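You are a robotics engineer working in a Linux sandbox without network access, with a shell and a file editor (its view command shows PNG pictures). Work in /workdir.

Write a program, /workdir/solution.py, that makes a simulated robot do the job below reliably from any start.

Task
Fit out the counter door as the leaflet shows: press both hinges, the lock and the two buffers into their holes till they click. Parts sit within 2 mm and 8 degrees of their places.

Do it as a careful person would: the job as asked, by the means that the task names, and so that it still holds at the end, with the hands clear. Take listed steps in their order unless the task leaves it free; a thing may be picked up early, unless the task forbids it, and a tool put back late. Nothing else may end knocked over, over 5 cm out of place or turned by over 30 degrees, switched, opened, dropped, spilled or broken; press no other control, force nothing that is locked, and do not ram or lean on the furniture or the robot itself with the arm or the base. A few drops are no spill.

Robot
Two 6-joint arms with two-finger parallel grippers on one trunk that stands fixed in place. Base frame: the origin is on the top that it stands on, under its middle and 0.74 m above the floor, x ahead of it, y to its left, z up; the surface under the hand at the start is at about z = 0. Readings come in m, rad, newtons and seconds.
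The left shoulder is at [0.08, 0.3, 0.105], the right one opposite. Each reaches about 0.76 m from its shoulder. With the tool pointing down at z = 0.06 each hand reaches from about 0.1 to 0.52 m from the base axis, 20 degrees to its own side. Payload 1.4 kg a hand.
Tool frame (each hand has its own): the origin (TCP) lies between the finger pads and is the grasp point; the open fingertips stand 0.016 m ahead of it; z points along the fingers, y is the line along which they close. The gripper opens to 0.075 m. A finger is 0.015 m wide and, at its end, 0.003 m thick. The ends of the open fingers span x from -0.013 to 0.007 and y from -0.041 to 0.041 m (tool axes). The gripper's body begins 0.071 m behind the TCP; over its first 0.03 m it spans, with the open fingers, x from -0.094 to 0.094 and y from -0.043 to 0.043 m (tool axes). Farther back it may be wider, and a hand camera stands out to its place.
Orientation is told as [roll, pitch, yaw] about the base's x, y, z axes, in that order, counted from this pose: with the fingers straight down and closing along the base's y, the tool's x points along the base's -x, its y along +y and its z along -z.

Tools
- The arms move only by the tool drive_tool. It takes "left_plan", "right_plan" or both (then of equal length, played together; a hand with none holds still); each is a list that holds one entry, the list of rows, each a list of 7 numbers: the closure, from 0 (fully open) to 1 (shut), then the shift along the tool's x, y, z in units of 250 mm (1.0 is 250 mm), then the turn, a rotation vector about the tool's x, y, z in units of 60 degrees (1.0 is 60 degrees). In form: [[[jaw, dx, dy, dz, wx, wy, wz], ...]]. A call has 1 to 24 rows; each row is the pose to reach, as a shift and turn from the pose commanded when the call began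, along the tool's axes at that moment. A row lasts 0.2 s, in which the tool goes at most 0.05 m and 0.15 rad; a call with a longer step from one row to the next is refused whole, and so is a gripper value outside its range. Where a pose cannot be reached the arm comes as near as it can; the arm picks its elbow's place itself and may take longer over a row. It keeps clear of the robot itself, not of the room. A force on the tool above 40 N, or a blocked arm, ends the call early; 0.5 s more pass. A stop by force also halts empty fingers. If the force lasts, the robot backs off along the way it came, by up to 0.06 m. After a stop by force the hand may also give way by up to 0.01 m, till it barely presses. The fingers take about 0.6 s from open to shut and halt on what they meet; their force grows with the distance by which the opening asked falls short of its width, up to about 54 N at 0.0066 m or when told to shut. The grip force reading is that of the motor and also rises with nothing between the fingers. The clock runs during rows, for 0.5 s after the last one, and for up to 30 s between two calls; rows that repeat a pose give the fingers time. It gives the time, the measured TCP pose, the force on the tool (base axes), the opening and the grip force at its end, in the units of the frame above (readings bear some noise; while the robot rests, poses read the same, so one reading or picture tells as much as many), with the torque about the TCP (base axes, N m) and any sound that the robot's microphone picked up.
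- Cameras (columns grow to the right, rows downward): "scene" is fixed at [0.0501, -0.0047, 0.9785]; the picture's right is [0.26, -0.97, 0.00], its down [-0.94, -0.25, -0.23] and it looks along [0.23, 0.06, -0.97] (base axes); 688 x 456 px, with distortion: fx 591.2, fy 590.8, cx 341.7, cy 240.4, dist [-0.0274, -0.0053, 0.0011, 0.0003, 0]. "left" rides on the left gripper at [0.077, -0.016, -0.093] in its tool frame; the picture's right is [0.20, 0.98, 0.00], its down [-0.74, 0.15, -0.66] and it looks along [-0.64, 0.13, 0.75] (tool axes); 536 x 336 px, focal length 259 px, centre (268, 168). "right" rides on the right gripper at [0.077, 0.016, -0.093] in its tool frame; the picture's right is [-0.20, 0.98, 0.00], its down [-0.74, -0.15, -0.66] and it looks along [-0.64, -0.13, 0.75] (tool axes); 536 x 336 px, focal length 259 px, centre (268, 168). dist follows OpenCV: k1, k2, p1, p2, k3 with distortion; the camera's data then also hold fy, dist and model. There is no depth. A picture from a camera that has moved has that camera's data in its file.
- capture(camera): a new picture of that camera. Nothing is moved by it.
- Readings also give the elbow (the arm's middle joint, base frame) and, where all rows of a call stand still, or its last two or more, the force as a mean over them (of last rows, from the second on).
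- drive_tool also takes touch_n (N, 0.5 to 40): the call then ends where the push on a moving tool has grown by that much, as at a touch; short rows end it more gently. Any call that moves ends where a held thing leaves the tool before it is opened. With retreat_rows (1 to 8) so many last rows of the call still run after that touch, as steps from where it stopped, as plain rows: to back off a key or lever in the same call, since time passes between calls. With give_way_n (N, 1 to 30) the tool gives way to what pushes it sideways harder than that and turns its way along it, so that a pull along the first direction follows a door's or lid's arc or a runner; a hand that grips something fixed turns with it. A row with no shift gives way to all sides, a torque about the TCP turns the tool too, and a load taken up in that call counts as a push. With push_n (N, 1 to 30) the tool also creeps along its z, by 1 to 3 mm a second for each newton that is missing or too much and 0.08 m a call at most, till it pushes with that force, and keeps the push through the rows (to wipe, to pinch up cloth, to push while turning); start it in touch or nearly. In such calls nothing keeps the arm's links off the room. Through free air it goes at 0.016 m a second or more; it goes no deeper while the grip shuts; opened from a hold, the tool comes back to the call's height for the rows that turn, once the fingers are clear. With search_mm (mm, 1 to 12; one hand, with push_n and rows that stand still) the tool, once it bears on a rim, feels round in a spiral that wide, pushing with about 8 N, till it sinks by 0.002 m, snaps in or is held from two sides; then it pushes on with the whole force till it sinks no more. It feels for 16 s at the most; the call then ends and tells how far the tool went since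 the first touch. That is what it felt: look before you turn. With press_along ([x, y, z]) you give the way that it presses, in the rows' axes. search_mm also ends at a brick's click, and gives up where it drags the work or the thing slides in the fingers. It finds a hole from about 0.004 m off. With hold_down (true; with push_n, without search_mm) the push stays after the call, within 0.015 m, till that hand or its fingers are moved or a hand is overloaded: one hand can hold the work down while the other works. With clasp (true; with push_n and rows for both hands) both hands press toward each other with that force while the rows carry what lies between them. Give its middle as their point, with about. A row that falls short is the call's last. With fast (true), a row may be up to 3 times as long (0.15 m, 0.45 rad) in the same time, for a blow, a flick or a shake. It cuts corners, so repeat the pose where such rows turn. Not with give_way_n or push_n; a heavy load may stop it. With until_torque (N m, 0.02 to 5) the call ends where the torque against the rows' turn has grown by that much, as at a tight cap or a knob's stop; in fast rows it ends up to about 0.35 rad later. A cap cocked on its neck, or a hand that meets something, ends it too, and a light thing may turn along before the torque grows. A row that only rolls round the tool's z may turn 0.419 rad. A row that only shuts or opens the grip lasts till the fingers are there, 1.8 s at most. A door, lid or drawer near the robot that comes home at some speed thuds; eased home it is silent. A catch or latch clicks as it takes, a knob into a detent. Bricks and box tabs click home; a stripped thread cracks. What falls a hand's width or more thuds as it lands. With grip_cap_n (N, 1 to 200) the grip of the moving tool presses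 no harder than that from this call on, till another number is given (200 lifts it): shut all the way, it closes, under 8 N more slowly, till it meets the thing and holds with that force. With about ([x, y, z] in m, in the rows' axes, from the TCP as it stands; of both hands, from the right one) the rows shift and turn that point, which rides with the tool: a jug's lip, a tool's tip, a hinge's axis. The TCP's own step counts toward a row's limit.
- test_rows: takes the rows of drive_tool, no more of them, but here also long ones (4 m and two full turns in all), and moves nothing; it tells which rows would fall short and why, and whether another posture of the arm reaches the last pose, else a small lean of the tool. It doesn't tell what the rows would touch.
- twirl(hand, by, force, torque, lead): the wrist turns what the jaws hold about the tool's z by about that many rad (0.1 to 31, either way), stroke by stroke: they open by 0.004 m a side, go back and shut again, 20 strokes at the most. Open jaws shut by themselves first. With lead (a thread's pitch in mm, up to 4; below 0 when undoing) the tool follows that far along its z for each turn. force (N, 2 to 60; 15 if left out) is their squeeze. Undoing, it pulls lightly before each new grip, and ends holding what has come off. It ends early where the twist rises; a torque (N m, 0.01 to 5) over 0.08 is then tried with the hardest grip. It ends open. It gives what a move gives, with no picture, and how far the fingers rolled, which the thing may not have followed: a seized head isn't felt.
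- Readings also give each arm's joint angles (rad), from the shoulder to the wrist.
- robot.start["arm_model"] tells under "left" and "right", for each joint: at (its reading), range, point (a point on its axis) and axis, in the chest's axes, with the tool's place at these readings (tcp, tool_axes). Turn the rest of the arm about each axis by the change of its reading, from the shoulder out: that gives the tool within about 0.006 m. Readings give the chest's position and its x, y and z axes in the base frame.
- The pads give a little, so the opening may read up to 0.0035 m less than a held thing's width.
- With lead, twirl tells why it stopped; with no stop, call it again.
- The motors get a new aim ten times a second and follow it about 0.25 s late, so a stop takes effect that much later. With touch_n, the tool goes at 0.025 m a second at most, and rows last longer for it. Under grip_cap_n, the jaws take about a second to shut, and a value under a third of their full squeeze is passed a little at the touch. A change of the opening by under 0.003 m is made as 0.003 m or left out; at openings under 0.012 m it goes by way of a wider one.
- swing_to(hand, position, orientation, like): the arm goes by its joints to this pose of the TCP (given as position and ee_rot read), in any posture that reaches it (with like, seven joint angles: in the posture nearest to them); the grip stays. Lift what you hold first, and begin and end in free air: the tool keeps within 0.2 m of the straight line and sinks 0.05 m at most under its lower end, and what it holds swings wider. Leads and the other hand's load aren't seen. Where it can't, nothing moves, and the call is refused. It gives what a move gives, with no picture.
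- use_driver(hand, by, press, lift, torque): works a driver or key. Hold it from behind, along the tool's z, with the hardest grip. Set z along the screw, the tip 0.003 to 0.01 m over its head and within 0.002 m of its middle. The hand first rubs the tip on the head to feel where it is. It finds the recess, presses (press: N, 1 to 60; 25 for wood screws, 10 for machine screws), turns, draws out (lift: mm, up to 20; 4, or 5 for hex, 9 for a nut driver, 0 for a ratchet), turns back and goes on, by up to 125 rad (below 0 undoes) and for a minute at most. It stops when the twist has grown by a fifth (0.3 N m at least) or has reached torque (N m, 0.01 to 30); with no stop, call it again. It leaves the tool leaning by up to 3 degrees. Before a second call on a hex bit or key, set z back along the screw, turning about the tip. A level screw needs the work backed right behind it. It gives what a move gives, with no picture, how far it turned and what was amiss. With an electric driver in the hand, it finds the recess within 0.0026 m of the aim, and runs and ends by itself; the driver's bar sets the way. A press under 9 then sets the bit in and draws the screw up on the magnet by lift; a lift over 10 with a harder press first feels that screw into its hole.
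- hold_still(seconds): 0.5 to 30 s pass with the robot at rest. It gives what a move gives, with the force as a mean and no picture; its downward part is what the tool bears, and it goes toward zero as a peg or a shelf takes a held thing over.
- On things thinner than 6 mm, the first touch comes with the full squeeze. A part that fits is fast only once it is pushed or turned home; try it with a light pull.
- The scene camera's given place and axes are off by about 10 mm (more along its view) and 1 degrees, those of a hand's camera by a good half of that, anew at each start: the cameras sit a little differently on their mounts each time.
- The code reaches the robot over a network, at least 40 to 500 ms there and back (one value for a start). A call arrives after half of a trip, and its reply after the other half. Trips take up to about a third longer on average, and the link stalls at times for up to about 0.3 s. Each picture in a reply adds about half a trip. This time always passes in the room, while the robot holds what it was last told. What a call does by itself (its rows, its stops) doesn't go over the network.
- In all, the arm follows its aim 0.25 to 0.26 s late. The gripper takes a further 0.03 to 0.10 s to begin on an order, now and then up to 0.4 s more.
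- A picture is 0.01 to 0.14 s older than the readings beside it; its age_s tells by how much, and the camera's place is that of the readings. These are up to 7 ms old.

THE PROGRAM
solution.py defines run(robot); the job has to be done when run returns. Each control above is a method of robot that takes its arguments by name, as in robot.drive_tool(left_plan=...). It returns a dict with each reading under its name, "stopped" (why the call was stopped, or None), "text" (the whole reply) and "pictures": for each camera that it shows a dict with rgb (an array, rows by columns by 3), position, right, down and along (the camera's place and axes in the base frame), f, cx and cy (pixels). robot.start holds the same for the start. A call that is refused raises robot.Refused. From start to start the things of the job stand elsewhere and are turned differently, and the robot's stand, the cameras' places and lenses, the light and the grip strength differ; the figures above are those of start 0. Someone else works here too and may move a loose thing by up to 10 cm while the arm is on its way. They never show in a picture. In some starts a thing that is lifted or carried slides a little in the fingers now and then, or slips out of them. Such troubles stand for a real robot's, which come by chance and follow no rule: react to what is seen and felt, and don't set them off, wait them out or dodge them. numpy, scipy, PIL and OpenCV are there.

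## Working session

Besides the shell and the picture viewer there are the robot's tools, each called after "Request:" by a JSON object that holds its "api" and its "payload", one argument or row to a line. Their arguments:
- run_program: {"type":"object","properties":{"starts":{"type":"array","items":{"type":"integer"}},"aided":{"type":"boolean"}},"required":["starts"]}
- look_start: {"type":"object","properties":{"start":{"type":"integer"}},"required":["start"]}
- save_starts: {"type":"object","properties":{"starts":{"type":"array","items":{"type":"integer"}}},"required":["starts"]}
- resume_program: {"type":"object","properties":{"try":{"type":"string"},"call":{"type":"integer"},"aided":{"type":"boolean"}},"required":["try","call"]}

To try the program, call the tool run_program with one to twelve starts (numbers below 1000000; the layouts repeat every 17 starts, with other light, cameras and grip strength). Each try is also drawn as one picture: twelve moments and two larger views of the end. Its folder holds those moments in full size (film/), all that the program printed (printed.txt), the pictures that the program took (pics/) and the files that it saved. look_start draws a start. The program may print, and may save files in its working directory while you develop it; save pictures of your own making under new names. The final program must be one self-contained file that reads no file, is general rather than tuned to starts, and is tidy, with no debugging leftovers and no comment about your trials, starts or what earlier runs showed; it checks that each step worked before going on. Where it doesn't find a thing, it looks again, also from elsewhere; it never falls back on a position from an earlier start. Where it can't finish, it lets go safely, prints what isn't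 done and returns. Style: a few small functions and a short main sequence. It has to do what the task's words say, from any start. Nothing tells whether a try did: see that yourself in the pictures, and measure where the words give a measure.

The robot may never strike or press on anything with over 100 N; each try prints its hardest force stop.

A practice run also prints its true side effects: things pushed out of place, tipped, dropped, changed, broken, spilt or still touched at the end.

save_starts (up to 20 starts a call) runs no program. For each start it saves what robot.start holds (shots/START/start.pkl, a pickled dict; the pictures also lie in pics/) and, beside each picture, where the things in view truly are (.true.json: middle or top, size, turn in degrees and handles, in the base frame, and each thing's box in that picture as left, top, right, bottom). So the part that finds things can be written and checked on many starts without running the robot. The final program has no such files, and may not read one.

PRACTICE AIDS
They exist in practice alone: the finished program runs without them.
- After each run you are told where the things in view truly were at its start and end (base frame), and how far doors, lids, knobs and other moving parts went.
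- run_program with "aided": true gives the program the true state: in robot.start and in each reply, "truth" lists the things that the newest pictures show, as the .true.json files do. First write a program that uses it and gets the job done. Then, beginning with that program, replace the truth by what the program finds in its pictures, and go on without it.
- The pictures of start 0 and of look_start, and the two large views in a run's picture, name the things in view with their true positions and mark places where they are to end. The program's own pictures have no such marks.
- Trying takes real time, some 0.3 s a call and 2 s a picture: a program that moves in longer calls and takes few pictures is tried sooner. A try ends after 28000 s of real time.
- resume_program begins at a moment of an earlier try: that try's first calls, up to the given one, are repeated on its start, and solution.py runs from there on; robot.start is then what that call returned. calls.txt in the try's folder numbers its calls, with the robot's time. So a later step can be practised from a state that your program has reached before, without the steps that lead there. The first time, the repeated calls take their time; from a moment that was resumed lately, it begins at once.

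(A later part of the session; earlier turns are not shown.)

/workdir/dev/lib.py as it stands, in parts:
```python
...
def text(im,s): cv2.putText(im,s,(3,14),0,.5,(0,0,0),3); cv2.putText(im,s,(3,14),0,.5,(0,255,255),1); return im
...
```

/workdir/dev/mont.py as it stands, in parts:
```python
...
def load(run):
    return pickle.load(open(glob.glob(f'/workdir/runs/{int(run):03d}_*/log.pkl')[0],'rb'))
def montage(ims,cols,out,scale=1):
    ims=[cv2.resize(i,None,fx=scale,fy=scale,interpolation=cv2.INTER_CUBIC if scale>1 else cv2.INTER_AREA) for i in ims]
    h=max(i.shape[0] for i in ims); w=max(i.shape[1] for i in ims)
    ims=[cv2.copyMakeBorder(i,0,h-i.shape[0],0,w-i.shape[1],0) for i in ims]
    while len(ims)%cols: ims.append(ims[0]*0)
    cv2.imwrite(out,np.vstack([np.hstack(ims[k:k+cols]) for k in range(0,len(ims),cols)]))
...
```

```bash
cd /workdir; cat src/50_bench.py src/60_survey.py
```

```text
# ---------------------------------------------------------------- the bench: what stands where, and how to get about

class Trouble(Exception):
    """A step did not work out."""


class Thing:
    def __init__(self, name, shape, T):
        self.name, self.shape, self.pose = name, shape, T

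    @property
    def centre(self):
        return carry(self.pose, self.shape.centre)[0]

    def boxes(self, grow=0.0):
        return placed(self.pose, self.shape.boxes, grow)

    def solids(self, grow=0.0):
        return placed(self.pose, self.shape.solids, grow)


TABLE = np.array([[0.0, 0, 1, 0]])
MAST = [box([-0.055, -0.055, 0], [0.055, 0.055, 0.12]), beam(0.1 * Z, np.array([-0.2, 0, 0.6]), 0.03)]
EFFORT = np.array([1.0, 1.0, 0.8, 0.5, 0.4, 0.25])


class Bench:
    def __init__(self, robot):
        self.robot, self.arms = robot, [Arm(robot, "left"), Arm(robot, "right")]
        self.door, self.boards, self.leaflet, self.parts, self.views = None, [], [], [], []
        self.headroom, self.dice = 0.1, np.random.default_rng(1)

    @property
    def slabs(self):
        return ([self.door] if self.door else []) + self.boards

    def other(self, arm):
        return self.arms[arm is self.arms[0]]

    def obstacles(self, *skipped):
        """Solids for all that stands on the bench; headroom covers what has not been found yet."""
        things = [thing for thing in self.slabs + self.parts if thing not in skipped]
        return [TABLE - [0, 0, 0, self.headroom]] + MAST + self.leaflet + [s for t in things for s in t.boxes()]

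    def blockers(self, *skipped):
        things = [thing for thing in self.slabs + self.parts if thing not in skipped]
        return self.leaflet + [s for t in things for s in t.boxes(-0.5 * MM)]

    def ground(self, points):
        """The height of the table, the door or a board under some points."""
        flat = points * [1, 1, 0] + SLAB_TOP / 2 * Z
        return SLAB_TOP * (distance([box for slab in self.slabs for box in slab.boxes()], flat) < 0)

    def clearings(self, part):
        """Free spots, on the door and on the table, on which a part can be put down."""
        door = carry(self.door.pose, lattice(np.array([0, -0.07, 0.07]), [0], [0]))
        table = lattice(np.arange(0.2, 0.45, 0.03), span(0.42, 0.03), [0])
        table = table[distance(self.obstacles(part)[1:], table + 0.01 * Z) > 0.03 + np.ptp(part.shape.corners) / 2]
        nearest = [table[norm(table - [0.32, y, 0], axis=1).argmin()] for y in (-0.15, 0.15) if len(table)]
        return np.array([*door, *nearest])

    def room(self, arm, q, solids, opening=None, laden=True):
        """The gap between the arm, at each of these joint angles, and the solids."""
        centres, radii = arm.balls(q, arm.gap if opening is None else opening, laden)
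        foot = beam(arm.foot[:3, 3] * [1, 1, 0], arm.foot[:3, 3], 0.04)
        return (distance(solids + [foot], centres) - radii).min(-1)

    def route(self, arm, goal, margin):
        """Corners of a free way to the goal, or None; near its ends it may be as tight as they are."""
        solids = self.obstacles(arm.load) + self.other(arm).solids()
        ends = np.array([arm.q, goal])
        tight = self.room(arm, ends, solids) - 2 * MM

        def free(q):
            away = norm((q[:, None] - ends) * EFFORT, axis=2)
            return (self.room(arm, q, solids) > np.minimum((tight + 0.05 * away).min(1), margin)) & (slack(q) > -0.03)

        def passable(a, b):
            return free(np.linspace(a, b, int(norm((b - a) * EFFORT) / 0.025) + 3)).all()

        if passable(*ends):
            return [goal]
        share = np.clip(self.dice.uniform(-0.3, 1.3, (500, 1)), 0, 1)
        nodes = ends[0] + share * (ends[1] - ends[0]) + self.dice.normal([0, -0.1, -0.1, 0, 0, 0], 0.5, (500, 6)) \
            * self.dice.uniform(0.1, 1, (500, 1))
        nodes = nodes[slack(nodes) > 0.02]
        nodes = np.vstack([ends, nodes[free(nodes)][:120]])
        cost, sound = norm((nodes[:, None] - nodes) * EFFORT, axis=2) ** 1.2 + 0.1, set()
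        cost[0, 1] = cost[1, 0] = 0
        for _ in range(600):
            after, path = dijkstra(cost, indices=1, return_predecessors=True)[1], [0]
            if after[0] < 0:
                break
            while path[-1] != 1:
                path.append(after[path[-1]])
            for a, b in zip(path, path[1:]):
                if (a, b) not in sound and not passable(nodes[a], nodes[b]):
                    cost[a, b] = cost[b, a] = 0
                    break
                sound.add((a, b))
            else:
                return list(nodes[path[1:]])
        return None

    def travel(self, arm, goal):
        for margin in (0.025, 0.015, 0.008):
            corners = self.route(arm, goal, margin)
            if corners:
                break
        else:
            raise Trouble(f"no free way for the {arm.hand} arm")
        way = np.vstack([arm.q] + corners)
        way = np.vstack([np.linspace(a, b, 3)[1:] for a, b in zip(way, way[1:])])
        stopped = arm.follow(way, stride=0.035 if arm.load else 0.045, rest=5)
        if stopped:
            raise Trouble(stopped)

    def park(self, arm):
        rest = np.array([0.35 * arm.side, -0.55, 1.25, 1.2, 0, 0])
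        if np.abs(arm.q - rest).max() > 0.1:
            self.travel(arm, rest)

    def snap(self, arm):
        """A picture from a hand's camera."""
        picture = self.robot.capture(camera=arm.hand)["pictures"][arm.hand]
        view = View(picture, arm.tool() @ arm.mount, arm.finger_solids(1.5 * MM))
        view.blockers += placed(arm.tool(), [PALM]) + arm.link_solids()[:3] + self.other(arm).solids() + MAST
        view.arm, view.q, view.aim, view.width = arm, arm.q, arm.aim, arm.width
        return view

    def look_from(self, arm, q):
        self.park(self.other(arm))
        self.travel(arm, q)
        self.views.append(self.snap(arm))
        return self.views[-1]

    def overview(self):
        """A picture from the scene camera."""
        picture = self.robot.capture(camera="scene")["pictures"]["scene"]
        return View(picture, camera_pose(picture), [s for arm in self.arms for s in arm.solids()] + MAST)

    def glimpses(self, arm, q, points):
        """How well, from 0 to 1, the arm's camera would see each point from each joint pose."""
        tools = arm.tool(q, q)
        in_tool, eyes = carry(inv(tools), points), (tools @ arm.mount)[:, None, :3, 3]
        ahead = carry(inv(arm.mount), in_tool)
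        seen = (np.abs(ahead[..., :2]) < ahead[..., 2:] * [0.98, 0.6]).all(-1)
        hand = [s for finger, T in finger_poses(np.eye(4), arm.opening) for s in placed(T, finger.solids, 2 * MM)]
        seen[seen] = ~crosses(hand + [PALM], in_tool[seen], arm.mount[:3, 3]) & ~crosses(
            self.blockers() + MAST, *(np.broadcast_to(ends, in_tool.shape)[seen] for ends in (points, eyes)))
        return seen * unit(eyes - points)[..., 2] / (1 + (norm(eyes - points, axis=-1) / 0.42) ** 4)

    def scan(self, arm, points, count, near, far):
        """Take pictures that between them show the points best."""
        targets = points[self.dice.choice(len(points), 5)] * 0.6 + points.mean(0) * 0.4
        q = np.vstack([self.outlooks(arm, target, near, far, 50)[:40] for target in targets])
        if not len(q):
            return
        quality, need, chosen = self.glimpses(arm, q, points), np.ones(len(points)), []
        for _ in range(count):
            novelty = np.minimum(norm(q[:, None] - ([arm.q] + chosen), axis=2).min(1), 1)
            best = (quality @ need * novelty).argmax()
            chosen.append(q[best])
            need *= 1 - 0.7 * quality[best]
        for goal in in_order(chosen, arm.q):
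            self.look_from(arm, goal)

    def outlooks(self, arm, target, near, far, lowest, margin=0.02, skipped=()):
        """Joint angles from which the arm's camera sees a point, from at least some degrees above it."""
        count = 1500
        heading, roll = self.dice.uniform(0, 2 * np.pi, (2, count))
        sight = about(Z, heading) @ about(Y, (180 - self.dice.uniform(0, 90 - lowest, count)) * DEG)
        eyes = target - sight[:, :, 2] * self.dice.uniform(near, far, (count, 1))
        q = arm.solve(pose(sight @ about(Z, roll) @ about(X, -0.28), eyes) @ inv(arm.mount))
        fit = (slack(q) > 0.06) & ~crosses(self.blockers(*skipped) + MAST, eyes, target + 5 * MM * Z)
        q = q[fit][:300]
        return q[self.room(arm, q, self.obstacles() + self.other(arm).solids()) > margin] if len(q) else q


def varied(q, count, start):
    """Some of the joint poses that differ most."""
    chosen = [start]
    for _ in range(min(count, len(q))):
        chosen.append(q[norm((q[:, None] - chosen) * [1, 1, 1, 1, 1, 0.5], axis=2).min(1).argmax()])
    return in_order(chosen[1:], start)


def in_order(goals, start):
    order, rest = [start], list(goals)
    while rest:
        order.append(rest.pop(int(norm((np.array(rest) - order[-1]) * EFFORT, axis=1).argmin())))
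    return order[1:]
# ---------------------------------------------------------------- the survey: slabs, leaflet and the arms' own errors

Sighting = namedtuple("Sighting", "view slab relative firmness")
FLAT = spread_of([0.01, 0.01, 10], [30, 30, 0.01])


def spun(T, angles):
    """The pose turned about the upright through its origin."""
    return pose(about(Z, angles) @ T[:3, :3], T[:3, 3])


def flat_shifts(reach, step):
    return lattice(span(reach, step), span(reach, step), [0])


def register(view, slab, reach, flips=(0,)):
    """Where a slab seems to lie in one view whose camera is only roughly known, and how well it fits."""
    turns = lattice(np.array(flips), span(9 * DEG, 3 * DEG)).sum(1)
    rough = sweep([view], slab.shape, spun(slab.pose, turns), flat_shifts(reach, 4 * MM), spread=4, keep=3)
    fits = [refine([view], slab.shape, T, spread_of(4, 20), reaches=(9, 6, 4, 3, 2, 1.5)) for T in rough]
    return max(((agreement([view], slab.shape, T)[0], T) for T in fits), key=lambda fit: fit[0])


def sighting(view, slab, T, blockers=()):
    """A slab's fitted pose as seen from the camera, with how firmly the picture fixes each part of it."""
    rows = pull(view, view.match(view.edges(slab.shape, T, blockers), 1.5), T, T, 1.5)[:, :6]
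    return Sighting(view, slab, inv(view.camera) @ T, np.linalg.qr(rows, mode="r") * np.sqrt(200 / (len(rows) + 60)))


def adjust(bench, sightings):
    """Find the arms' errors and the slabs' places that best explain the sightings."""
    slabs, were = bench.slabs, np.array([slab.pose for slab in bench.slabs])
    groups = [(arm, [s for s in sightings if s.view.arm is arm]) for arm in bench.arms]
    groups = [(arm, *map(np.array, zip(*[(s.view.q, s.view.aim, s.relative, s.firmness, slabs.index(s.slab))
                                         for s in own]))) for arm, own in groups if own]

    def misses(x):
        out, places = [x], were @ twist(FLAT * np.pad(x[50:].reshape(-1, 3), ((0, 0), (2, 1))))
        for arm, errors in zip(bench.arms, x[:50].reshape(2, 25)):
            arm.set_errors(errors)
        for slab, T in zip(slabs, places):
            slab.pose = T
        for arm, q, aim, relative, firmness, which in groups:
            miss = (firmness @ untwist(inv(arm.tool(q, aim) @ arm.mount @ relative) @ places[which])[..., None])[..., 0]
            size = norm(miss, axis=1, keepdims=True) / 3 + 1e-9
            out.append((miss * np.sqrt(np.log1p(size ** 2)) / size).ravel())
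        return np.concatenate(out)

    x = np.r_[np.ravel([arm.errors for arm in bench.arms]), np.zeros(3 * len(slabs))]
    misses(least_squares(misses, x, max_nfev=25).x)
    for view in bench.views:
        view.camera = view.arm.tool(view.q, view.aim) @ view.arm.mount
```

```bash
cd /workdir; cat src/62_find.py src/70_plan.py src/80_handle.py
```

```text
# ---------------------------------------------------------------- finding things by their colours

CELL = 4 * MM
ROWS, COLUMNS = np.arange(-0.06, 0.76, CELL), span(0.6, CELL)
CELLS = lattice(ROWS, COLUMNS, [0])
TO_HUES = np.array([[1 / 3, 1, 1], [1 / 3, 0, -1], [1 / 3, -1, 0]])
HUES = {"table": [0, 0, 0], "door": [0.6, 0.32, 0.16], "board": [0.27, 0.74, 0.33], "paper": [0.55, 0.14, 0.08]}


def hues(view, points, blockers=()):
    """Brightness, red over blue and red over green at some points, as logarithms; nan where they don't show."""
    out, shown = np.full((len(points), 3), np.nan), np.flatnonzero(view.inside(view.project(points), 4))
    shown = shown[view.sees(points[shown], blockers)]
    column, row = np.rint(view.project(points[shown])).astype(int).T
    out[shown] = np.log(cv2.GaussianBlur(view.rgb, (0, 0), 1)[row, column] + 8.0) @ TO_HUES
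    return out


def table_hue(colours):
    """The table has the coolest colours near the robot."""
    sample = colours[np.isfinite(colours[:, 0]) & (np.abs(CELLS[:, :2] - [0.3, 0]) < [0.3, 0.5]).all(1)]
    return np.median(sample[sample[:, 1] <= np.percentile(sample[:, 1], 20)], 0) if len(sample) > 300 else np.nan


def material_maps(views):
    """For each material, how surely each cell of the bench shows it."""
    votes, count = np.zeros((len(CELLS), len(HUES))), np.full(len(CELLS), 0.3)
    for view in views:
        colours = hues(view, CELLS + 12 * MM * Z)
        colours -= table_hue(colours)
        seen = np.isfinite(colours[:, 0])
        like = np.exp(-(((colours[seen, None] - list(HUES.values())) / [0.35, 0.16, 0.1]) ** 2).sum(2))
        votes[seen] += like / (like.sum(1, keepdims=True) + 0.03)
        count[seen] += 1
    maps = (votes + 0.06) / count[:, None]
    return dict(zip(HUES, maps.T.reshape(len(HUES), len(ROWS), -1).astype("f4")))


def ramp(value, low, high):
    return np.clip((value - low) / (high - low), 0, 1)


def part_maps(bench, views):
    """For steel, brass and black rubber, how much the views agree that there is some just above each cell."""
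    slabs = [box for slab in bench.slabs for box in slab.boxes()]
    points = CELLS + np.outer(bench.ground(CELLS) + 6 * MM, Z)
    votes, count = np.zeros((len(CELLS), 3)), np.full(len(CELLS), 0.25)
    for view in views:
        colours = hues(view, points, slabs + bench.leaflet)
        colours -= table_hue(colours)
        seen = np.flatnonzero(np.isfinite(colours[:, 0]))
        (bright, warm, red), sight = colours[seen].T, points[seen] - view.eye
        on_wood = crosses(placed(np.eye(4), slabs, -3 * MM), points[seen], view.eye - sight / sight[:, 2:] * view.eye[2])
        steel = ramp(warm, 0.24, 0.12) * np.maximum(ramp(bright, 0.12, 0.35), on_wood * ramp(bright, -0.7, -0.3))
        weight = -unit(sight)[:, 2] / (1 + (norm(sight, axis=1) / 0.4) ** 4)
        votes[seen] += np.c_[steel, ramp(warm - 2.6 * red, 0.05, 0.25), ramp(bright, -0.35, -0.7)] * weight[:, None]
        count[seen] += weight
    return (votes / count[:, None]).T.reshape(3, len(ROWS), -1)


def find_oblongs(inside, around, size, rim, yaws, count):
    """Poses of the oblongs that the one map fills best while the other map fills a rim (x, front, back) round them."""
    half = np.array(size) / 2
    reach = span(norm(half) + max(rim), CELL)
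    scores = []
    for yaw in yaws:
        x, y, _ = (lattice(reach, reach, [0]) @ about(Z, yaw)).T.reshape(3, len(reach), -1)
        core = (np.abs(x) < half[0]) & (np.abs(y) < half[1])
        ring = (np.abs(x) < half[0] + rim[0]) & (y > -half[1] - rim[1]) & (y < half[1] + rim[2]) & ~core
        filled, rimmed = (cv2.filter2D(image, -1, mask / mask.sum(), borderType=cv2.BORDER_CONSTANT)
                          for image, mask in ((inside, core), (around, ring)))
        scores.append((filled * rimmed).ravel())
    best, turn, found = np.max(scores, 0), np.argmax(scores, 0), []
    for _ in range(count):
        cell = best.argmax()
        found.append((best[cell], pose(about(Z, yaws[turn[cell]]), CELLS[cell])))
        best = best * (norm(CELLS - CELLS[cell], axis=1) > min(size))
    return found


def leaflet_solid(foot, margin):
    """The leaflet on its stand, from the middle of its lower edge."""
    side = ((-0.003, 0), (0.15, 0.265), (0.195, 0.265), (0.195, 0))
    return placed(foot, [hull(np.array([[x, y, z] for x in (-0.21, 0.21) for y, z in side]))], margin)


def find_leaflet(maps):
    score, T = find_oblongs(maps["paper"], maps["table"], (0.43, 0.04), (0.03, 0.02, 0),
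                            span(80 * DEG, 2 * DEG) - 90 * DEG, 1)[0]
    return score, T @ pose(at=-0.02 * Y)
# ---------------------------------------------------------------- choosing grips and resting places

Grip = namedtuple("Grip", "hold width cost seats")
HOVER, REGRIP = 25 * MM, 6.0


def grips(point, width, headings, pads, tilts=span(135, 15), skews=(0,), cost=0.0):
    """Tool poses in a part's frame that put a spot of the pads (x, z) on a point of the part."""
    turns = [(about(Z, heading * DEG) @ DOWN @ about(Y, tilt * DEG) @ about(Z, skew * DEG), pad, skew == 0)
             for heading, tilt, skew, pad in product(headings, tilts, skews, pads)]
    return [Grip(pose(turn, MM * (point - turn @ [x, 0, z])), width * MM, cost, square)
            for turn, (x, z), square in turns]


class Kind:
    """A kind of part: its holes in the door, the ways it can lie, and the grips that its own shape leaves free."""

    def __init__(self, name, shape, holes, leans, options, spins=1):
        self.name, self.shape, self.depth = name, shape, -shape.corners[:, 2].min()
        self.seats = pose(at=level(np.array(holes), 0))
        self.spins = pose(about(Z, np.arange(spins) * 2 * np.pi / spins))
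        self.rests = pose(about(X, np.array(leans) * DEG))
        self.rests[:, :3, 3] = -carry(self.rests, shape.centre)[:, 0]
        self.rests[:, 2, 3] -= carry(self.rests, shape.corners)[..., 2].min(1)
        self.grips = Grip(*map(np.array, zip(*filter(self.leaves_free, options))))

    def leaves_free(self, grip):
        fingers = finger_poses(grip.hold, grip.width + 3 * MM)
        hand = [s for finger, T in fingers for s in placed(T, finger.solids)] + placed(grip.hold, [PALM], 5 * MM)
        tips = np.vstack([carry(T, finger.skin) for finger, T in fingers])
        return min(distance(hand, self.shape.skin).min(), distance(self.shape.solids, tips).min()) > 0.5 * MM


KINDS = [
    Kind("hinge", HINGE, CUPS, (0, 107, -92),
         grips([0, 8.8, 42], 15, (0, 90, 180, 270), [(-2, 2)])
         + grips([0, 8.8, 55], 15, (0, 90, 180, 270), [(-2, 2)], cost=0.3)
         + grips([0, 8.8, 48], 15, (0, 90, 180, 270), [(1, 8)], cost=1.0)),
    Kind("lock", LOCK, [LOCK_HOLE], (0, 180, -90),
         grips([0, 0, 7], 39.4, (90, 270), [(-1, 9)]) + grips([0, 0, 9], 39.4, (90, 270), [(0, 9)], cost=0.3)
         + grips([0, 0, 7], 44, (0, 180), [(0, 9)], cost=4.0)),
    Kind("buffer", BUFFER, BUFFER_HOLES, (90,),
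         grips([0, 0, 7], 15.8, (0,), [(2, 9.5)], np.r_[span(135, 15), -52, -39, 35, 39])
         + grips([0, 0, 2], 22, (0,), [(0, 9)], (-90, 90), (-60, -30, 30, 60, 90), cost=2.0), spins=24)]


def strain(bench, arm, part, places, holds, widths):
    """What it costs the arm to hold the part at each place by each grip, with the best spin and opening."""
    tools = places[:, None, None] @ part.kind.spins[:, None] @ holds
    q = arm.solve(tools)
    free = np.minimum(slack(q), slack(arm.solve(pose(at=HOVER * Z) @ tools)) + 0.03)
    fit = (free > 0.06) & (np.abs(tools[..., 2, 1]) < 0.4) & (tools[..., 2, 2] < -0.4)
    costs, openings = np.full(fit.shape + (2,), np.inf), widths[:, None] + np.array([14, 6]) * MM
    for k in range(2 if fit.any() else 0):
        gap = bench.room(arm, q[fit], bench.obstacles(part), np.broadcast_to(openings[:, k], fit.shape)[fit], False)
        costs[fit, k] = np.where(gap > MM, 1.5 * k + 2 * MM / np.maximum(gap, MM) + 0.1 / free[fit]
                                 + 4 * (1 + tools[fit][:, 2, 2]) + 20 * tools[fit][:, 2, 1] ** 2
                                 + 0.1 * gravity(q[fit])[:, 1], np.inf)
    return costs


class Plan:
    """The cheapest way for a part to its seat, by way of resting places where one grip doesn't do."""

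    def __init__(self, bench, part, seat):
        self.bench, self.part, self.seat, self.grips = bench, part, seat, part.kind.grips
        self.rests, self.values = np.zeros((0, 4, 4)), np.zeros(0)
        self.picks = np.array([strain(bench, arm, part, part.pose[None], self.grips.hold, self.grips.width)[0]
                               for arm in bench.arms]) + self.grips.cost[:, None]
        self.onward = np.array([self.seatings(arm, self.grips.hold, self.grips.width).min(0) for arm in bench.arms])
        self.onward[:, ~self.grips.seats] = np.inf
        if self.cost > 2 * REGRIP:
            self.add_rests()

    @property
    def totals(self):
        return self.picks + self.onward[:, None, :, None]

    @property
    def cost(self):
        return self.totals.min()

    def seatings(self, arm, holds, widths):
        """Costs by spin and grip; a grip that only gets the part started in its hole costs more."""
        lifts = pose(at=np.outer([0, self.part.kind.depth - 4 * MM], Z))
        costs = strain(self.bench, arm, self.part, self.seat @ lifts, holds, widths).min(-1)
        return 1.5 * np.minimum(costs[0], costs[1] + 1)

    def add_rests(self):
        bench, kind = self.bench, self.part.kind
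        yaws = about(Z, np.arange(12) * 30 * DEG)
        self.rests = (pose(yaws, bench.clearings(self.part)[:, None])[:, :, None] @ kind.rests).reshape(-1, 4, 4)
        holding = np.array([strain(bench, arm, self.part, self.rests, self.grips.hold, self.grips.width).min((1, 3))
                            for arm in bench.arms])
        for _ in range(3):
            self.values = (holding + self.grips.cost + self.onward[:, None]).min((0, 2)) + REGRIP
            self.onward = np.minimum(self.onward, (holding + self.values[:, None]).min(1))

    def best_place(self, arm):
        """Where the part should go from the grip that holds it: its seat, or else a rest; and whether it is the seat."""
        hold, width = inv(self.part.in_hand)[None], np.array([arm.width])
        seatings = self.seatings(arm, hold, width)[:, 0]
        if np.isfinite(seatings).any():
            return self.seat @ self.part.kind.spins[seatings.argmin()], True
        if not len(self.rests):
            self.add_rests()
        costs = strain(self.bench, arm, self.part, raised(self.rests, MM), hold, width)[:, :, 0].min(-1) + self.values[:, None]
        rest, spin = np.unravel_index(costs.argmin(), costs.shape)
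        return self.rests[rest] @ self.part.kind.spins[spin], False

    def first_grip(self):
        """The arm, the tool's pose in the part's frame, the part's width there and the opening to come with."""
        if not np.isfinite(self.cost):
            raise Trouble("no grip reaches it")
        hand, spin, k, narrow = np.unravel_index(self.totals.argmin(), self.totals.shape)
        width = self.grips.width[k]
        return self.bench.arms[hand], self.part.kind.spins[spin] @ self.grips.hold[k], width, width + (14, 6)[narrow] * MM
# ---------------------------------------------------------------- taking, placing and pressing

def raised(T, height):
    return pose(at=np.multiply.outer(height, Z)) @ T


def go_above(bench, arm, tool, height):
    """Travel to over a tool pose, as near to this height as the arm allows."""
    q = arm.solve(raised(tool, np.linspace(height, 0, 12)))
    bench.park(bench.other(arm))
    bench.travel(arm, np.clip(q[np.argmax(slack(q) > -0.08)], LOW + 0.02, HIGH - 0.02))


def best_fit(views, shape, poses, shifts, doubt, blockers, **options):
    fits = [refine(views, shape, T, doubt, blockers, **options) for T in sweep(views, shape, poses, shifts, blockers, keep=3)]
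    return max(((agreement(views, shape, T, blockers)[0], T) for T in fits), key=lambda fit: fit[0])


def see_in_hand(bench, arm, view):
    """Fit the held part, which can have slid along the pads and turned between them."""
    part, tool = arm.load, arm.tool()
    turned = tool @ pose(about(Y, span(16 * DEG, 4 * DEG))) @ part.in_hand
    shifts = lattice(span(6 * MM, MM), [0], span(6 * MM, MM)) @ tool[:3, :3].T
    score, part.pose = best_fit([view], part.shape, turned, shifts, spread_of([0.7, 4, 0.7], [2, 0.5, 2]),
                                bench.blockers(part), frame=tool)
    part.in_hand = inv(tool) @ part.pose
    return score


def see_door(bench, view, near):
    """The door's pose as this view has it, which takes up what is left of the arm's errors."""
    blockers = [s for part in bench.parts for s in part.solids(MM)]
    frame = pose(at=near[:3, 3])
    T = refine([view], DOOR, bench.door.pose, spread_of([0.3, 0.3, 2], [4, 4, 1]), blockers, frame, (8, 5, 3, 2, 1.5))
    return agreement([view], DOOR, T, blockers)[0], T


def pick(bench, arm, part, hold, width, opening):
    tool = part.pose @ hold
    tips = carry(tool, FINGERS[1].skin)[:, 2].min()
    arm.opening = opening
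    go_above(bench, arm, tool, carry(part.pose, part.shape.corners)[:, 2].max() - tips + 12 * MM)
    view = bench.snap(arm)
    score, part.pose = best_fit([view] + part.views, part.shape, part.pose[None], flat_shifts(4 * MM, MM), spread_of(2, 2), bench.blockers(part))
    tool = part.pose @ hold
    arm.slide(tool, step=0.006)
    arm.settle(tool)
    arm.set_jaws(0)
    arm.play([arm.aim] * 3)
    print("pick", part.name, round(score, 2), untwist(inv(tool) @ arm.tool()) / spread_of(1, 1), arm.width, arm.reply[arm.hand + "_finger_force"])
    part.in_hand = inv(arm.tool()) @ part.pose
    arm.load = part
    arm.slide(raised(arm.tool(), 0.035), step=0.005)
    before = part.in_hand
    score = see_in_hand(bench, arm, bench.snap(arm))
    print(" in hand", round(score, 2), untwist(part.in_hand @ inv(before)) / spread_of(1, 1), arm.width)
```

```bash
cd /workdir; cat dev/wrap.py dev/truthworld.py dev/e6.py dev/e8.py dev/lib.py dev/t19.py dev/calls.py dev/pics.py; ls /tmp/*.pkl runs shots
```

```text
# ======== dev wrapper
import pickle, time, traceback
NOTES = []
def note(**kw): NOTES.append(dict(kw, call=len(CALLS)))
CALLS = []
class Tap:
    def __init__(s, robot): s.r = robot; s.start = robot.start; s.Refused = robot.Refused; s.clock = 0
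    def __getattr__(s, name):
        def call(**kw):
            try: out = getattr(s.r, name)(**kw)
            except s.r.Refused as e:
                CALLS.append((name, kw, {'refused': str(e)})); print('REFUSED', name, str(e)[:200]); raise
            keep = dict(out)
            keep['pictures'] = {k: dict(p, rgb=cv2.imencode('.png', p['rgb'])[1]) for k, p in (out.get('pictures') or {}).items()}
            CALLS.append((name, kw, keep)); s.clock = out.get('clock', s.clock)
            return out
        return call
_run = run
def run(robot):
    np.set_printoptions(precision=2, suppress=True, linewidth=200)
    t = time.process_time(); tap = Tap(robot)
    try: _run(tap)
    except Exception: print(traceback.format_exc()[-1500:])
    finally:
        pickle.dump(dict(start=robot.start, calls=CALLS, notes=NOTES), open('log.pkl', 'wb'))
        print('cpu %.0f s, sim %.0f s, calls %d, pictures %d' % (time.process_time() - t, tap.clock, len(CALLS), sum(c[0] == 'capture' for c in CALLS)))
def leaflet_solids(T):
    return placed(T, [hull(np.array([[x, y, z] for x in (-0.215, 0.215) for y, z in ((-0.005, 0), (0.15, 0.27), (0.2, 0.27), (0.2, 0))]))])
def from_truth(bench, things):
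    bench.boards, bench.parts = [], []
    for t in things:
        R = about(Z, t['yaw'] * DEG); c = np.array(t['centre'])
        if 'blank' in t['name']: bench.door = Thing('door', DOOR, pose(R, [c[0], c[1], SLAB_TOP]))
        if 'parts board' in t['name']: bench.boards.append(Thing('board', BOARD, pose(R, [c[0], c[1], SLAB_TOP])))
        if 'leaflet' in t['name']: bench.leaflet = leaflet_solids(pose(R, [c[0], c[1], 0]) @ pose(at=[0, -0.0965, 0]))
def truth_parts(bench, things):
    bench.parts = []
    for t in things:
        for key, kind in zip(('concealed', 'brass', 'buffer'), KINDS):
            if key in t['name']:
                R = about(Z, t['yaw'] * DEG) @ about(X, t['tilt'] * DEG * (t['tilt'] > 10)); p = Thing(kind.name, kind.shape, pose(R, np.array(t['centre']) - R @ kind.shape.centre)); p.kind = kind; bench.parts.append(p)
def quick_survey(robot):
    bench = Bench(robot); from_truth(bench, robot.start['truth']); truth_parts(bench, robot.start['truth'])
    for arm in bench.arms:
        arm.sync(); arm.follow([np.r_[arm.q[0], -0.45, 1.15, 1.35, 0, 0]])
    seen = []
    for arm in bench.arms[::-1]:
        for goal in varied(bench.outlooks(arm, bench.door.pose[:3, 3], 0.22, 0.36, 45), 6, arm.q):
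            v = bench.look_from(arm, goal)
            score, T = register(v, bench.door, 0.04)
            if score > 0.5: seen.append(sighting(v, bench.door, T))
    adjust(bench, seen)
    for arm, board in zip(bench.arms, sorted(bench.boards, key=lambda b: -b.pose[1, 3])):
        bench.scan(arm, carry(board.pose, lattice(span(0.13, 0.026), span(0.16, 0.026), [0.004])), 3, 0.22, 0.33)
    for it in range(2):
        seen = []
        for v in bench.views:
            for slab in bench.slabs:
                T = refine([v], slab.shape, slab.pose, spread_of(2, 8), reaches=(10, 6, 4, 2, 1.5)); a, c = agreement([v], slab.shape, T)
                if a > .55 and c > 50: seen.append(sighting(v, slab, T))
        adjust(bench, seen)
    bench.headroom = 0.0
    for p in bench.parts:
        p.views = sorted([v for v in bench.views if v.sees(p.centre[None] + 0.008 * Z, bench.blockers(p), 20)[0]], key=lambda v: norm(v.eye - p.centre))[:3]
        yaws = np.arange(0, 360, 15) * DEG if p.name == 'buffer' else span(4 * DEG, 2 * DEG)
        C = pose(at=p.centre)
        s, p.pose = best_fit(p.views, p.shape, C @ pose(about(Z, yaws)) @ inv(C) @ p.pose, flat_shifts(15 * MM, MM), spread_of([1, 1, 5], [3, 3, 1]), bench.blockers(p))
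        print(p.name, round(s, 2), (p.centre - C[:3, 3]) / MM)
    return bench
def extra(reply):
    return [l for l in reply['text'].split('\n') if not l.startswith(('left', 'right', 'chest', 'clock'))]
def rel(arm, part, seat):
    return untwist(inv(seat) @ arm.tool() @ part.in_hand) / spread_of(1, 1)
def insert(bench, arm, part, place):
    local = inv(bench.door.pose) @ place
    go_above(bench, arm, place @ inv(part.in_hand), part.kind.depth + 0.018)
    for h in (0.008, 0.003, None):
        view = bench.snap(arm)
        s = see_in_hand(bench, arm, view); sd, door = see_door(bench, view, place); place = door @ local
        print('  seen %.2f %.2f' % (s, sd), rel(arm, part, place))
        if h: arm.settle(raised(place, part.kind.depth + h) @ inv(part.in_hand))
    t = arm.reply['clock']
    down = inv(arm.tool())[:3, :3] @ -Z
    arm.play([arm.aim] * 3, push_n=25, search_mm=4, press_along=down.tolist())
    print('  search %.1f s' % (arm.reply['clock'] - t), rel(arm, part, place), arm.reply[arm.hand + '_ft_force'], extra(arm.reply))
    view = bench.snap(arm)
    s = see_in_hand(bench, arm, view); sd, door = see_door(bench, view, place); place = door @ local
    print('  seen %.2f %.2f' % (s, sd), rel(arm, part, place))
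    arm.set_jaws(arm.width + 0.012); arm.load = None
    arm.sync(); arm.slide(raised(arm.tool(), 0.04)); bench.snap(arm)
def run(robot):
    bench = quick_survey(robot)
    for kind in KINDS:
        free = list(kind.seats)
        for part in [p for p in bench.parts if p.kind is kind]:
            plans = [Plan(bench, part, bench.door.pose @ s) for s in free]; k = int(np.argmin([p.cost for p in plans])); plan = plans[k]
            if plan.cost > 12: print(part.name, 'skipped'); continue
            free.pop(k)
            arm, hold, width, opening = plan.first_grip()
            pick(bench, arm, part, hold, width, opening)
            place, seats = plan.best_place(arm)
            if not seats: print('no seat'); return
            insert(bench, arm, part, place)
import glob,pickle,json,time,sys
for _f in sorted(glob.glob('/workdir/src/[0-9]*.py')):
    exec(compile(open(_f).read(),_f,'exec'))
from mont import load,montage
np.set_printoptions(precision=2,suppress=True,linewidth=200)
def draw(view,items,scale=3,centre=None,half=70,gamma=0.7):
    im=(255*(view.rgb[:,:,::-1]/255.)**gamma).astype('u1')
    o=np.zeros(2)
    if centre is not None:
        c=view.project(np.array(centre,float).reshape(1,3))[0].round().astype(int); o=c-half
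        im=cv2.warpAffine(im,np.array([[1,0,-o[0]],[0,1,-o[1]]],float),(2*half,2*half))
    im=cv2.resize(im,None,fx=scale,fy=scale,interpolation=cv2.INTER_CUBIC)
    for k,(shape,T,bl) in enumerate(items):
        for p in view.edges(shape,T,bl).pixel:
            cv2.circle(im,tuple((((p-o+.5)*scale-.5)*16).astype(int)),12,[(0,255,0),(0,0,255),(255,0,0),(255,0,255),(255,255,0)][k%5],-1,16,4)
    return im
def text(im,s): cv2.putText(im,s,(3,14),0,.5,(0,0,0),3); cv2.putText(im,s,(3,14),0,.5,(0,255,255),1); return im
exec(open('/workdir/dev/truthworld.py').read())
class Fake:
    class Refused(Exception): pass
def getlog(run,start=None):
    f=glob.glob(f'/workdir/runs/{int(run):03d}_start{"*" if start is None else start}/log.pkl')[0]
    L=pickle.load(open(f,'rb'))
    for c in L['calls']:
        for p in c[2].get('pictures',{}).values(): p['rgb']=cv2.imdecode(p['rgb'],1)
    return L
class Replay(Fake):
    def __init__(s,L): s.L=L; s.start=L['start']; s.n=0
    def __getattr__(s,name):
        def call(**kw):
            if s.n>=len(s.L['calls']): raise EOFError
            c=s.L['calls'][s.n]; s.n+=1
            assert c[0]==name,(s.n,c[0],name)
            if 'refused' in c[2]: raise s.Refused(c[2]['refused'])
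            return c[2]
        return call
def views_of(L):
    """bench + all hand views of a log (uncalibrated)"""
    r=Replay(L); b=Bench(r); V=[]; b.scene=[]; last={}
    for n,(name,kw,out) in enumerate(L['calls']):
        if name=='capture':
            if kw['camera']=='scene': r.n=n; b.scene.append(b.overview()); continue
            arm=b.arms[kw['camera']=='right']; r.n=n; v=b.snap(arm); v.n=n; v.q_read=getattr(arm,'q_read',arm.q); v.last=last.get(arm.hand); V.append(v)
        elif 'left_position' in out:
            for arm in b.arms:
                q=arm.q; arm.read(out); arm.q_read=arm.q
                if name=='swing_to' and kw['hand']==arm.hand: arm.aim=angles_for(inv(arm.plain_foot)@pose(Rotation.from_euler('xyz',kw['orientation']).as_matrix()@DOWN,kw['position']))
                if arm.hand+'_plan' in kw:
                    row=np.array(kw[arm.hand+'_plan'][0][-1]); arm.opening=OPEN*(1-row[0])
                    arm.aim=arm.q if out['stopped'] else angles_for(inv(arm.plain_foot)@arm.plain(arm.aim)@twist(np.r_[row[4:]*60*DEG,row[1:4]*.25]))
                if arm.hand+'_plan' in kw: last[arm.hand]=arm.q-q
    return b,V
def plot(series,title='',size=(300,260),line=False):
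    im=np.full((size[1],size[0],3),255,'u1'); A=np.vstack([np.c_[x,y] for x,y in series]); lo,hi=A.min(0),A.max(0); hi=hi+1e-9
    f=lambda p:((p-lo)/(hi-lo)*[size[0]-40,-(size[1]-50)]+[20,size[1]-22]).astype(int)
    o=f(np.zeros(2)); cv2.line(im,(int(np.clip(o[0],-9,9999)),0),(int(np.clip(o[0],-9,9999)),size[1]),(200,)*3); cv2.line(im,(0,int(np.clip(o[1],-9,9999))),(size[0],int(np.clip(o[1],-9,9999))),(200,)*3)
    for k,(x,y) in enumerate(series):
        c=[(0,0,255),(0,160,0),(255,0,0),(200,0,200),(0,160,200),(160,160,0)][k%6]; P=f(np.c_[x,y])
        for p in P: cv2.circle(im,tuple(map(int,p)),2,c,-1)
        if line: cv2.polylines(im,[P.astype('i4')],False,c)
    cv2.putText(im,title+' y %.2f..%.2f'%(lo[1],hi[1]),(3,12),0,.42,0); cv2.putText(im,'x %.2f..%.2f'%(lo[0],hi[0]),(3,size[1]-4),0,.42,0); cv2.rectangle(im,(0,0),(size[0]-1,size[1]-1),0)
    return im
from lib import *
ims=[]
for st in (0, 1, 2, 3, 4, 7, 8, 9, 11, 12, 15, 21):
    b=pickle.load(open(f'/tmp/b10_{st}.pkl','rb')); t=time.time(); tr=b.truth
    M=part_maps(b,b.views[:22]); print(time.time()-t)
    im=cv2.resize((255*M[[0,1,2]].transpose(1,2,0)).astype('u1')[::-1,::-1][10:,20:-20],None,fx=2,fy=2,interpolation=0)
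    for t in tr:
        if any(k in t['name'] for k in('conce','brass','buffer')):
            P=t['centre']; cv2.circle(im,(int(2*((0.6-P[1])/CELL-20)),int(2*((ROWS[-1]-P[0])/CELL-10))),22,(255,255,255))
    ims.append(text(im,str(st)))
montage(ims,3,'../v/m.png')
from lib import *
L=getlog(sys.argv[1],sys.argv[2]); a,b=int(sys.argv[3]),int(sys.argv[4])
for n,(name,kw,out) in enumerate(L['calls']):
    if not a<=n<b: continue
    if name=='capture': print(n,'capture',kw['camera']); continue
    h='left' if 'left_plan' in kw or kw.get('hand')=='left' else 'right'; rows=kw.get(h+'_plan',[[]])[0]
    if 'refused' in out: print(n,name,out); continue
    print(n,h[0],name[:5],len(rows),'t%.0f'%out['clock'],np.array(rows[-1])*[1,250,250,250,60,60,60] if rows else '',(np.array(out[h+'_position'])*1000).round(1),'F',out[h+'_ft_force'],'w',out[h+'_width'],{k:v for k,v in kw.items() if 'plan' not in k and k not in('press_along','position','orientation','hand')} or '',[l[:110] for l in out['text'].split('\n') if not l.startswith(('left_','right_','chest','clock','left j','right j'))] or '')
from lib import *
L=getlog(sys.argv[1],sys.argv[2]); ims=[]
for n in map(int,sys.argv[3:]):
    p=list(L['calls'][n][2]['pictures'].values())[0]; ims.append(text(cv2.resize(np.ascontiguousarray(p['rgb'][:,:,::-1]),(804,504),interpolation=cv2.INTER_CUBIC),str(n)))
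montage(ims,2,'../v/m.png')
/tmp/b10_0.pkl
/tmp/b10_1.pkl
/tmp/b10_11.pkl
/tmp/b10_12.pkl
/tmp/b10_15.pkl
/tmp/b10_2.pkl
/tmp/b10_21.pkl
/tmp/b10_3.pkl
/tmp/b10_4.pkl
/tmp/b10_7.pkl
/tmp/b10_8.pkl
/tmp/b10_9.pkl
/tmp/close.pkl

runs:
003_start12
004_start0
005_start0
006_start0
007_start0
008_start0
008_start17
009_start0
009_start1
009_start12
010_start0
010_start1
010_start11
010_start12
010_start15
010_start2
010_start21
010_start3
010_start4
010_start7
010_start8
010_start9
011_start0
012_start0
012_start7
013_start0
013_start7
014_start0
014_start7

shots:
0
1
10
11
12
13
14
15
16
17
18
19
2
20
21
22
23
24
25
26
27
28
29
3
30
31
32
33
4
5
6
7
8
9
```

View /workdir/start0/pics/000_scene.png

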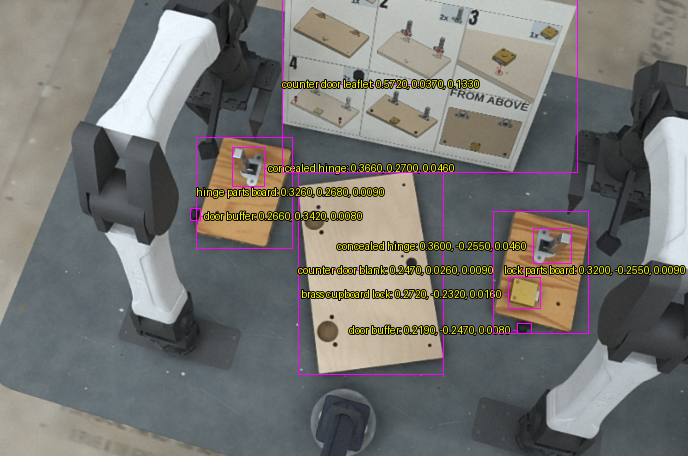

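```bash
cd /workdir/dev; cat mont.py; cat > t20.py <<'E'
from lib import *
ims=[]
for st in range(17):
    S=pickle.load(open(f'/workdir/shots/{st}/start.pkl','rb'))
    im=np.ascontiguousarray(S['pictures']['scene']['rgb'][:,:,::-1])
    ims.append(text(cv2.resize(im,(516,342),interpolation=cv2.INTER_AREA),str(st)))
montage(ims[:9],3,'../v/m.png'); montage(ims[9:],3,'../v/m2.png')
for st in range(17):
    T=json.load(open(glob.glob(f'/workdir/shots/{st}/pics/*scene*.true.json')[0]))
    T=T if isinstance(T,list) else T['things']
    print(st,' | '.join('%s %.2f %.2f z%.0f y%.0f t%.0f'%(t['name'].split()[-2][:4]+t['name'].split()[-1][:4],*t['centre'][:2],t['centre'][2]*1000,t['yaw'],t.get('tilt',0)) for t in T if 'leaf' not in t['name']))
E
python t20.py
```

```text
import sys,pickle,numpy as np,cv2,glob
def load(run):
    return pickle.load(open(glob.glob(f'/workdir/runs/{int(run):03d}_*/log.pkl')[0],'rb'))
def montage(ims,cols,out,scale=1):
    ims=[cv2.resize(i,None,fx=scale,fy=scale,interpolation=cv2.INTER_CUBIC if scale>1 else cv2.INTER_AREA) for i in ims]
    h=max(i.shape[0] for i in ims); w=max(i.shape[1] for i in ims)
    ims=[cv2.copyMakeBorder(i,0,h-i.shape[0],0,w-i.shape[1],0) for i in ims]
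    while len(ims)%cols: ims.append(ims[0]*0)
    cv2.imwrite(out,np.vstack([np.hstack(ims[k:k+cols]) for k in range(0,len(ims),cols)]))
if __name__=='__main__':
    L=load(sys.argv[1]); idx=eval(sys.argv[2]) if len(sys.argv)>2 else range(len(L))
    ims=[]
    for i in idx:
        if i>=len(L): break
        im=L[i]['pic']['rgb'][:,:,::-1].copy(); cv2.putText(im,f"{i} {L[i]['tag']}",(5,15),0,0.5,(0,0,255),1); ims.append(im)
    montage(ims,int(sys.argv[3]) if len(sys.argv)>3 else 3,'/workdir/v/m.png',float(sys.argv[4]) if len(sys.argv)>4 else 1)
0 doorblan 0.25 0.03 z9 y22 t0 | conching 0.37 0.27 z46 y2 t1 | conching 0.36 -0.26 z46 y-180 t1 | cupblock 0.27 -0.23 z16 y0 t0 | doorbuff 0.27 0.34 z8 y-149 t90 | doorbuff 0.22 -0.25 z8 y112 t90 | partboar 0.33 0.27 z9 y-88 t0 | partboar 0.32 -0.26 z9 y-90 t0
1 doorblan 0.29 0.17 z9 y155 t0 | conching 0.56 0.24 z46 y-44 t1 | conching 0.18 -0.12 z46 y135 t1 | cupblock 0.11 0.01 z15 y76 t4 | doorbuff 0.55 0.35 z8 y-66 t90 | doorbuff 0.18 -0.20 z8 y101 t90 | partboar 0.53 0.27 z9 y-134 t0 | partboar 0.15 -0.09 z9 y-135 t0
2 doorblan 0.28 0.02 z9 y-92 t0 | conching 0.39 0.27 z46 y-1 t1 | conching 0.33 -0.24 z46 y176 t1 | cupblock 0.32 -0.31 z16 y166 t5 | doorbuff 0.39 -0.19 z8 y110 t90 | partboar 0.35 0.27 z9 y-91 t0 | partboar 0.29 -0.23 z9 y-94 t0
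3 doorblan 0.25 0.01 z9 y-24 t0 | conching 0.38 0.25 z46 y2 t1 | conching 0.36 -0.26 z46 y-180 t1 | cupblock 0.27 -0.23 z16 y0 t0 | doorbuff 0.27 0.32 z10 y12 t180 | doorbuff 0.33 -0.33 z8 y-106 t90 | partboar 0.34 0.25 z9 y-88 t0 | partboar 0.32 -0.26 z9 y-90 t0
4 doorblan 0.28 -0.09 z9 y12 t0 | conching 0.38 0.23 z46 y6 t1 | conching 0.38 -0.36 z46 y161 t1 | cupblock 0.31 -0.31 z16 y-19 t0 | doorbuff 0.26 0.32 z8 y164 t90 | doorbuff 0.21 -0.27 z8 y72 t90 | partboar 0.35 -0.34 z9 y-109 t0 | partboar 0.34 0.22 z9 y-84 t0
5 doorblan 0.26 -0.04 z9 y-172 t0 | conching 0.40 0.21 z46 y12 t1 | conching 0.36 -0.30 z46 y-179 t1 | cupblock 0.22 -0.24 z16 y97 t5 | doorbuff 0.23 0.30 z8 y-73 t90 | doorbuff 0.19 -0.31 z8 y1 t90 | partboar 0.32 -0.30 z9 y-89 t0 | partboar 0.36 0.20 z9 y-78 t0
6 doorblan 0.29 -0.05 z9 y-94 t0 | conching 0.37 0.21 z46 y-3 t1 | conching 0.39 -0.31 z46 y-178 t1 | cupblock 0.30 -0.29 z16 y2 t0 | doorbuff 0.30 0.30 z8 y-75 t90 | doorbuff 0.42 -0.38 z8 y-70 t90 | partboar 0.34 -0.31 z9 y-88 t0 | partboar 0.33 0.21 z9 y-93 t0
7 doorblan 0.25 -0.05 z9 y89 t0 | conching 0.36 0.22 z46 y-11 t1 | conching 0.36 -0.30 z46 y-180 t1 | cupblock 0.27 -0.28 z16 y0 t0 | doorbuff 0.23 0.34 z8 y1 t90 | doorbuff 0.27 -0.34 z19 y-90 t0 | partboar 0.32 -0.30 z9 y-90 t0 | partboar 0.32 0.23 z9 y-101 t0
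8 doorblan 0.28 -0.05 z9 y136 t0 | conching 0.37 0.23 z46 y4 t1 | conching 0.36 -0.30 z46 y-180 t1 | cupblock 0.27 -0.28 z16 y0 t0 | doorbuff 0.24 0.34 z8 y139 t90 | doorbuff 0.22 -0.36 z8 y-108 t90 | partboar 0.32 -0.30 z9 y-90 t0 | partboar 0.33 0.23 z9 y-86 t0
9 doorblan 0.32 -0.04 z9 y85 t0 | conching 0.38 0.22 z46 y4 t1 | conching 0.38 -0.30 z46 y-173 t1 | cupblock 0.29 -0.29 z16 y7 t0 | doorbuff 0.42 -0.39 z11 y57 t125 | partboar 0.34 -0.31 z9 y-83 t0 | partboar 0.34 0.21 z9 y-86 t0
10 doorblan 0.26 -0.04 z9 y-94 t0 | conching 0.37 0.22 z46 y0 t1 | conching 0.36 -0.32 z46 y177 t1 | cupblock 0.27 -0.29 z16 y-3 t0 | doorbuff 0.33 0.33 z8 y42 t90 | doorbuff 0.42 -0.35 z8 y169 t90 | partboar 0.32 -0.31 z9 y-93 t0 | partboar 0.33 0.22 z9 y-90 t0
11 doorblan 0.25 0.05 z9 y-86 t0 | conching 0.22 0.29 z40 y-128 t0 | conching 0.36 -0.20 z46 y-180 t1 | cupblock 0.27 -0.18 z16 y0 t0 | doorbuff 0.21 0.36 z8 y68 t90 | doorbuff 0.41 -0.28 z8 y125 t90 | partboar 0.33 0.31 z9 y-94 t0 | partboar 0.32 -0.20 z9 y-90 t0
12 doorblan 0.27 0.10 z9 y146 t0 | conching 0.64 0.27 z10 y-168 t106 | conching 0.22 -0.19 z18 y-163 t91 | cupblock 0.14 -0.08 z16 y-51 t0 | doorbuff 0.56 0.34 z10 y-19 t180 | doorbuff 0.06 -0.08 z10 y49 t180 | partboar 0.52 0.28 z9 y-135 t0 | partboar 0.15 -0.13 z9 y-141 t0
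13 doorblan 0.25 0.05 z9 y-169 t0 | conching 0.36 0.32 z46 y0 t1 | conching 0.37 -0.24 z46 y170 t1 | cupblock 0.28 -0.21 z16 y-10 t0 | doorbuff 0.22 0.36 z8 y105 t90 | doorbuff 0.27 -0.26 z19 y-100 t0 | partboar 0.32 0.32 z9 y-90 t0 | partboar 0.33 -0.24 z9 y-100 t0
14 doorblan 0.30 0.03 z9 y-3 t0 | conching 0.36 0.23 z46 y0 t1 | conching 0.36 -0.30 z46 y180 t1 | cupblock 0.22 -0.26 z15 y28 t5 | doorbuff 0.21 -0.37 z8 y144 t90 | partboar 0.32 -0.30 z9 y-90 t0 | partboar 0.32 0.23 z9 y-90 t0
15 doorblan 0.27 -0.10 z9 y15 t0 | conching 0.38 0.19 z46 y30 t1 | conching 0.41 -0.38 z18 y-127 t91 | doorbuff 0.21 0.17 z8 y34 t90 | doorbuff 0.29 -0.44 z8 y-141 t90 | partboar 0.32 -0.36 z9 y-92 t0 | partboar 0.34 0.17 z9 y-60 t0
16 doorblan 0.25 -0.03 z9 y-175 t0 | conching 0.35 0.24 z46 y-7 t1 | conching 0.36 -0.26 z46 y-180 t1 | cupblock 0.27 -0.23 z16 y0 t0 | doorbuff 0.27 0.36 z8 y-157 t90 | doorbuff 0.36 -0.33 z8 y-126 t90 | partboar 0.32 -0.26 z9 y-90 t0 | partboar 0.31 0.25 z9 y-97 t0
```

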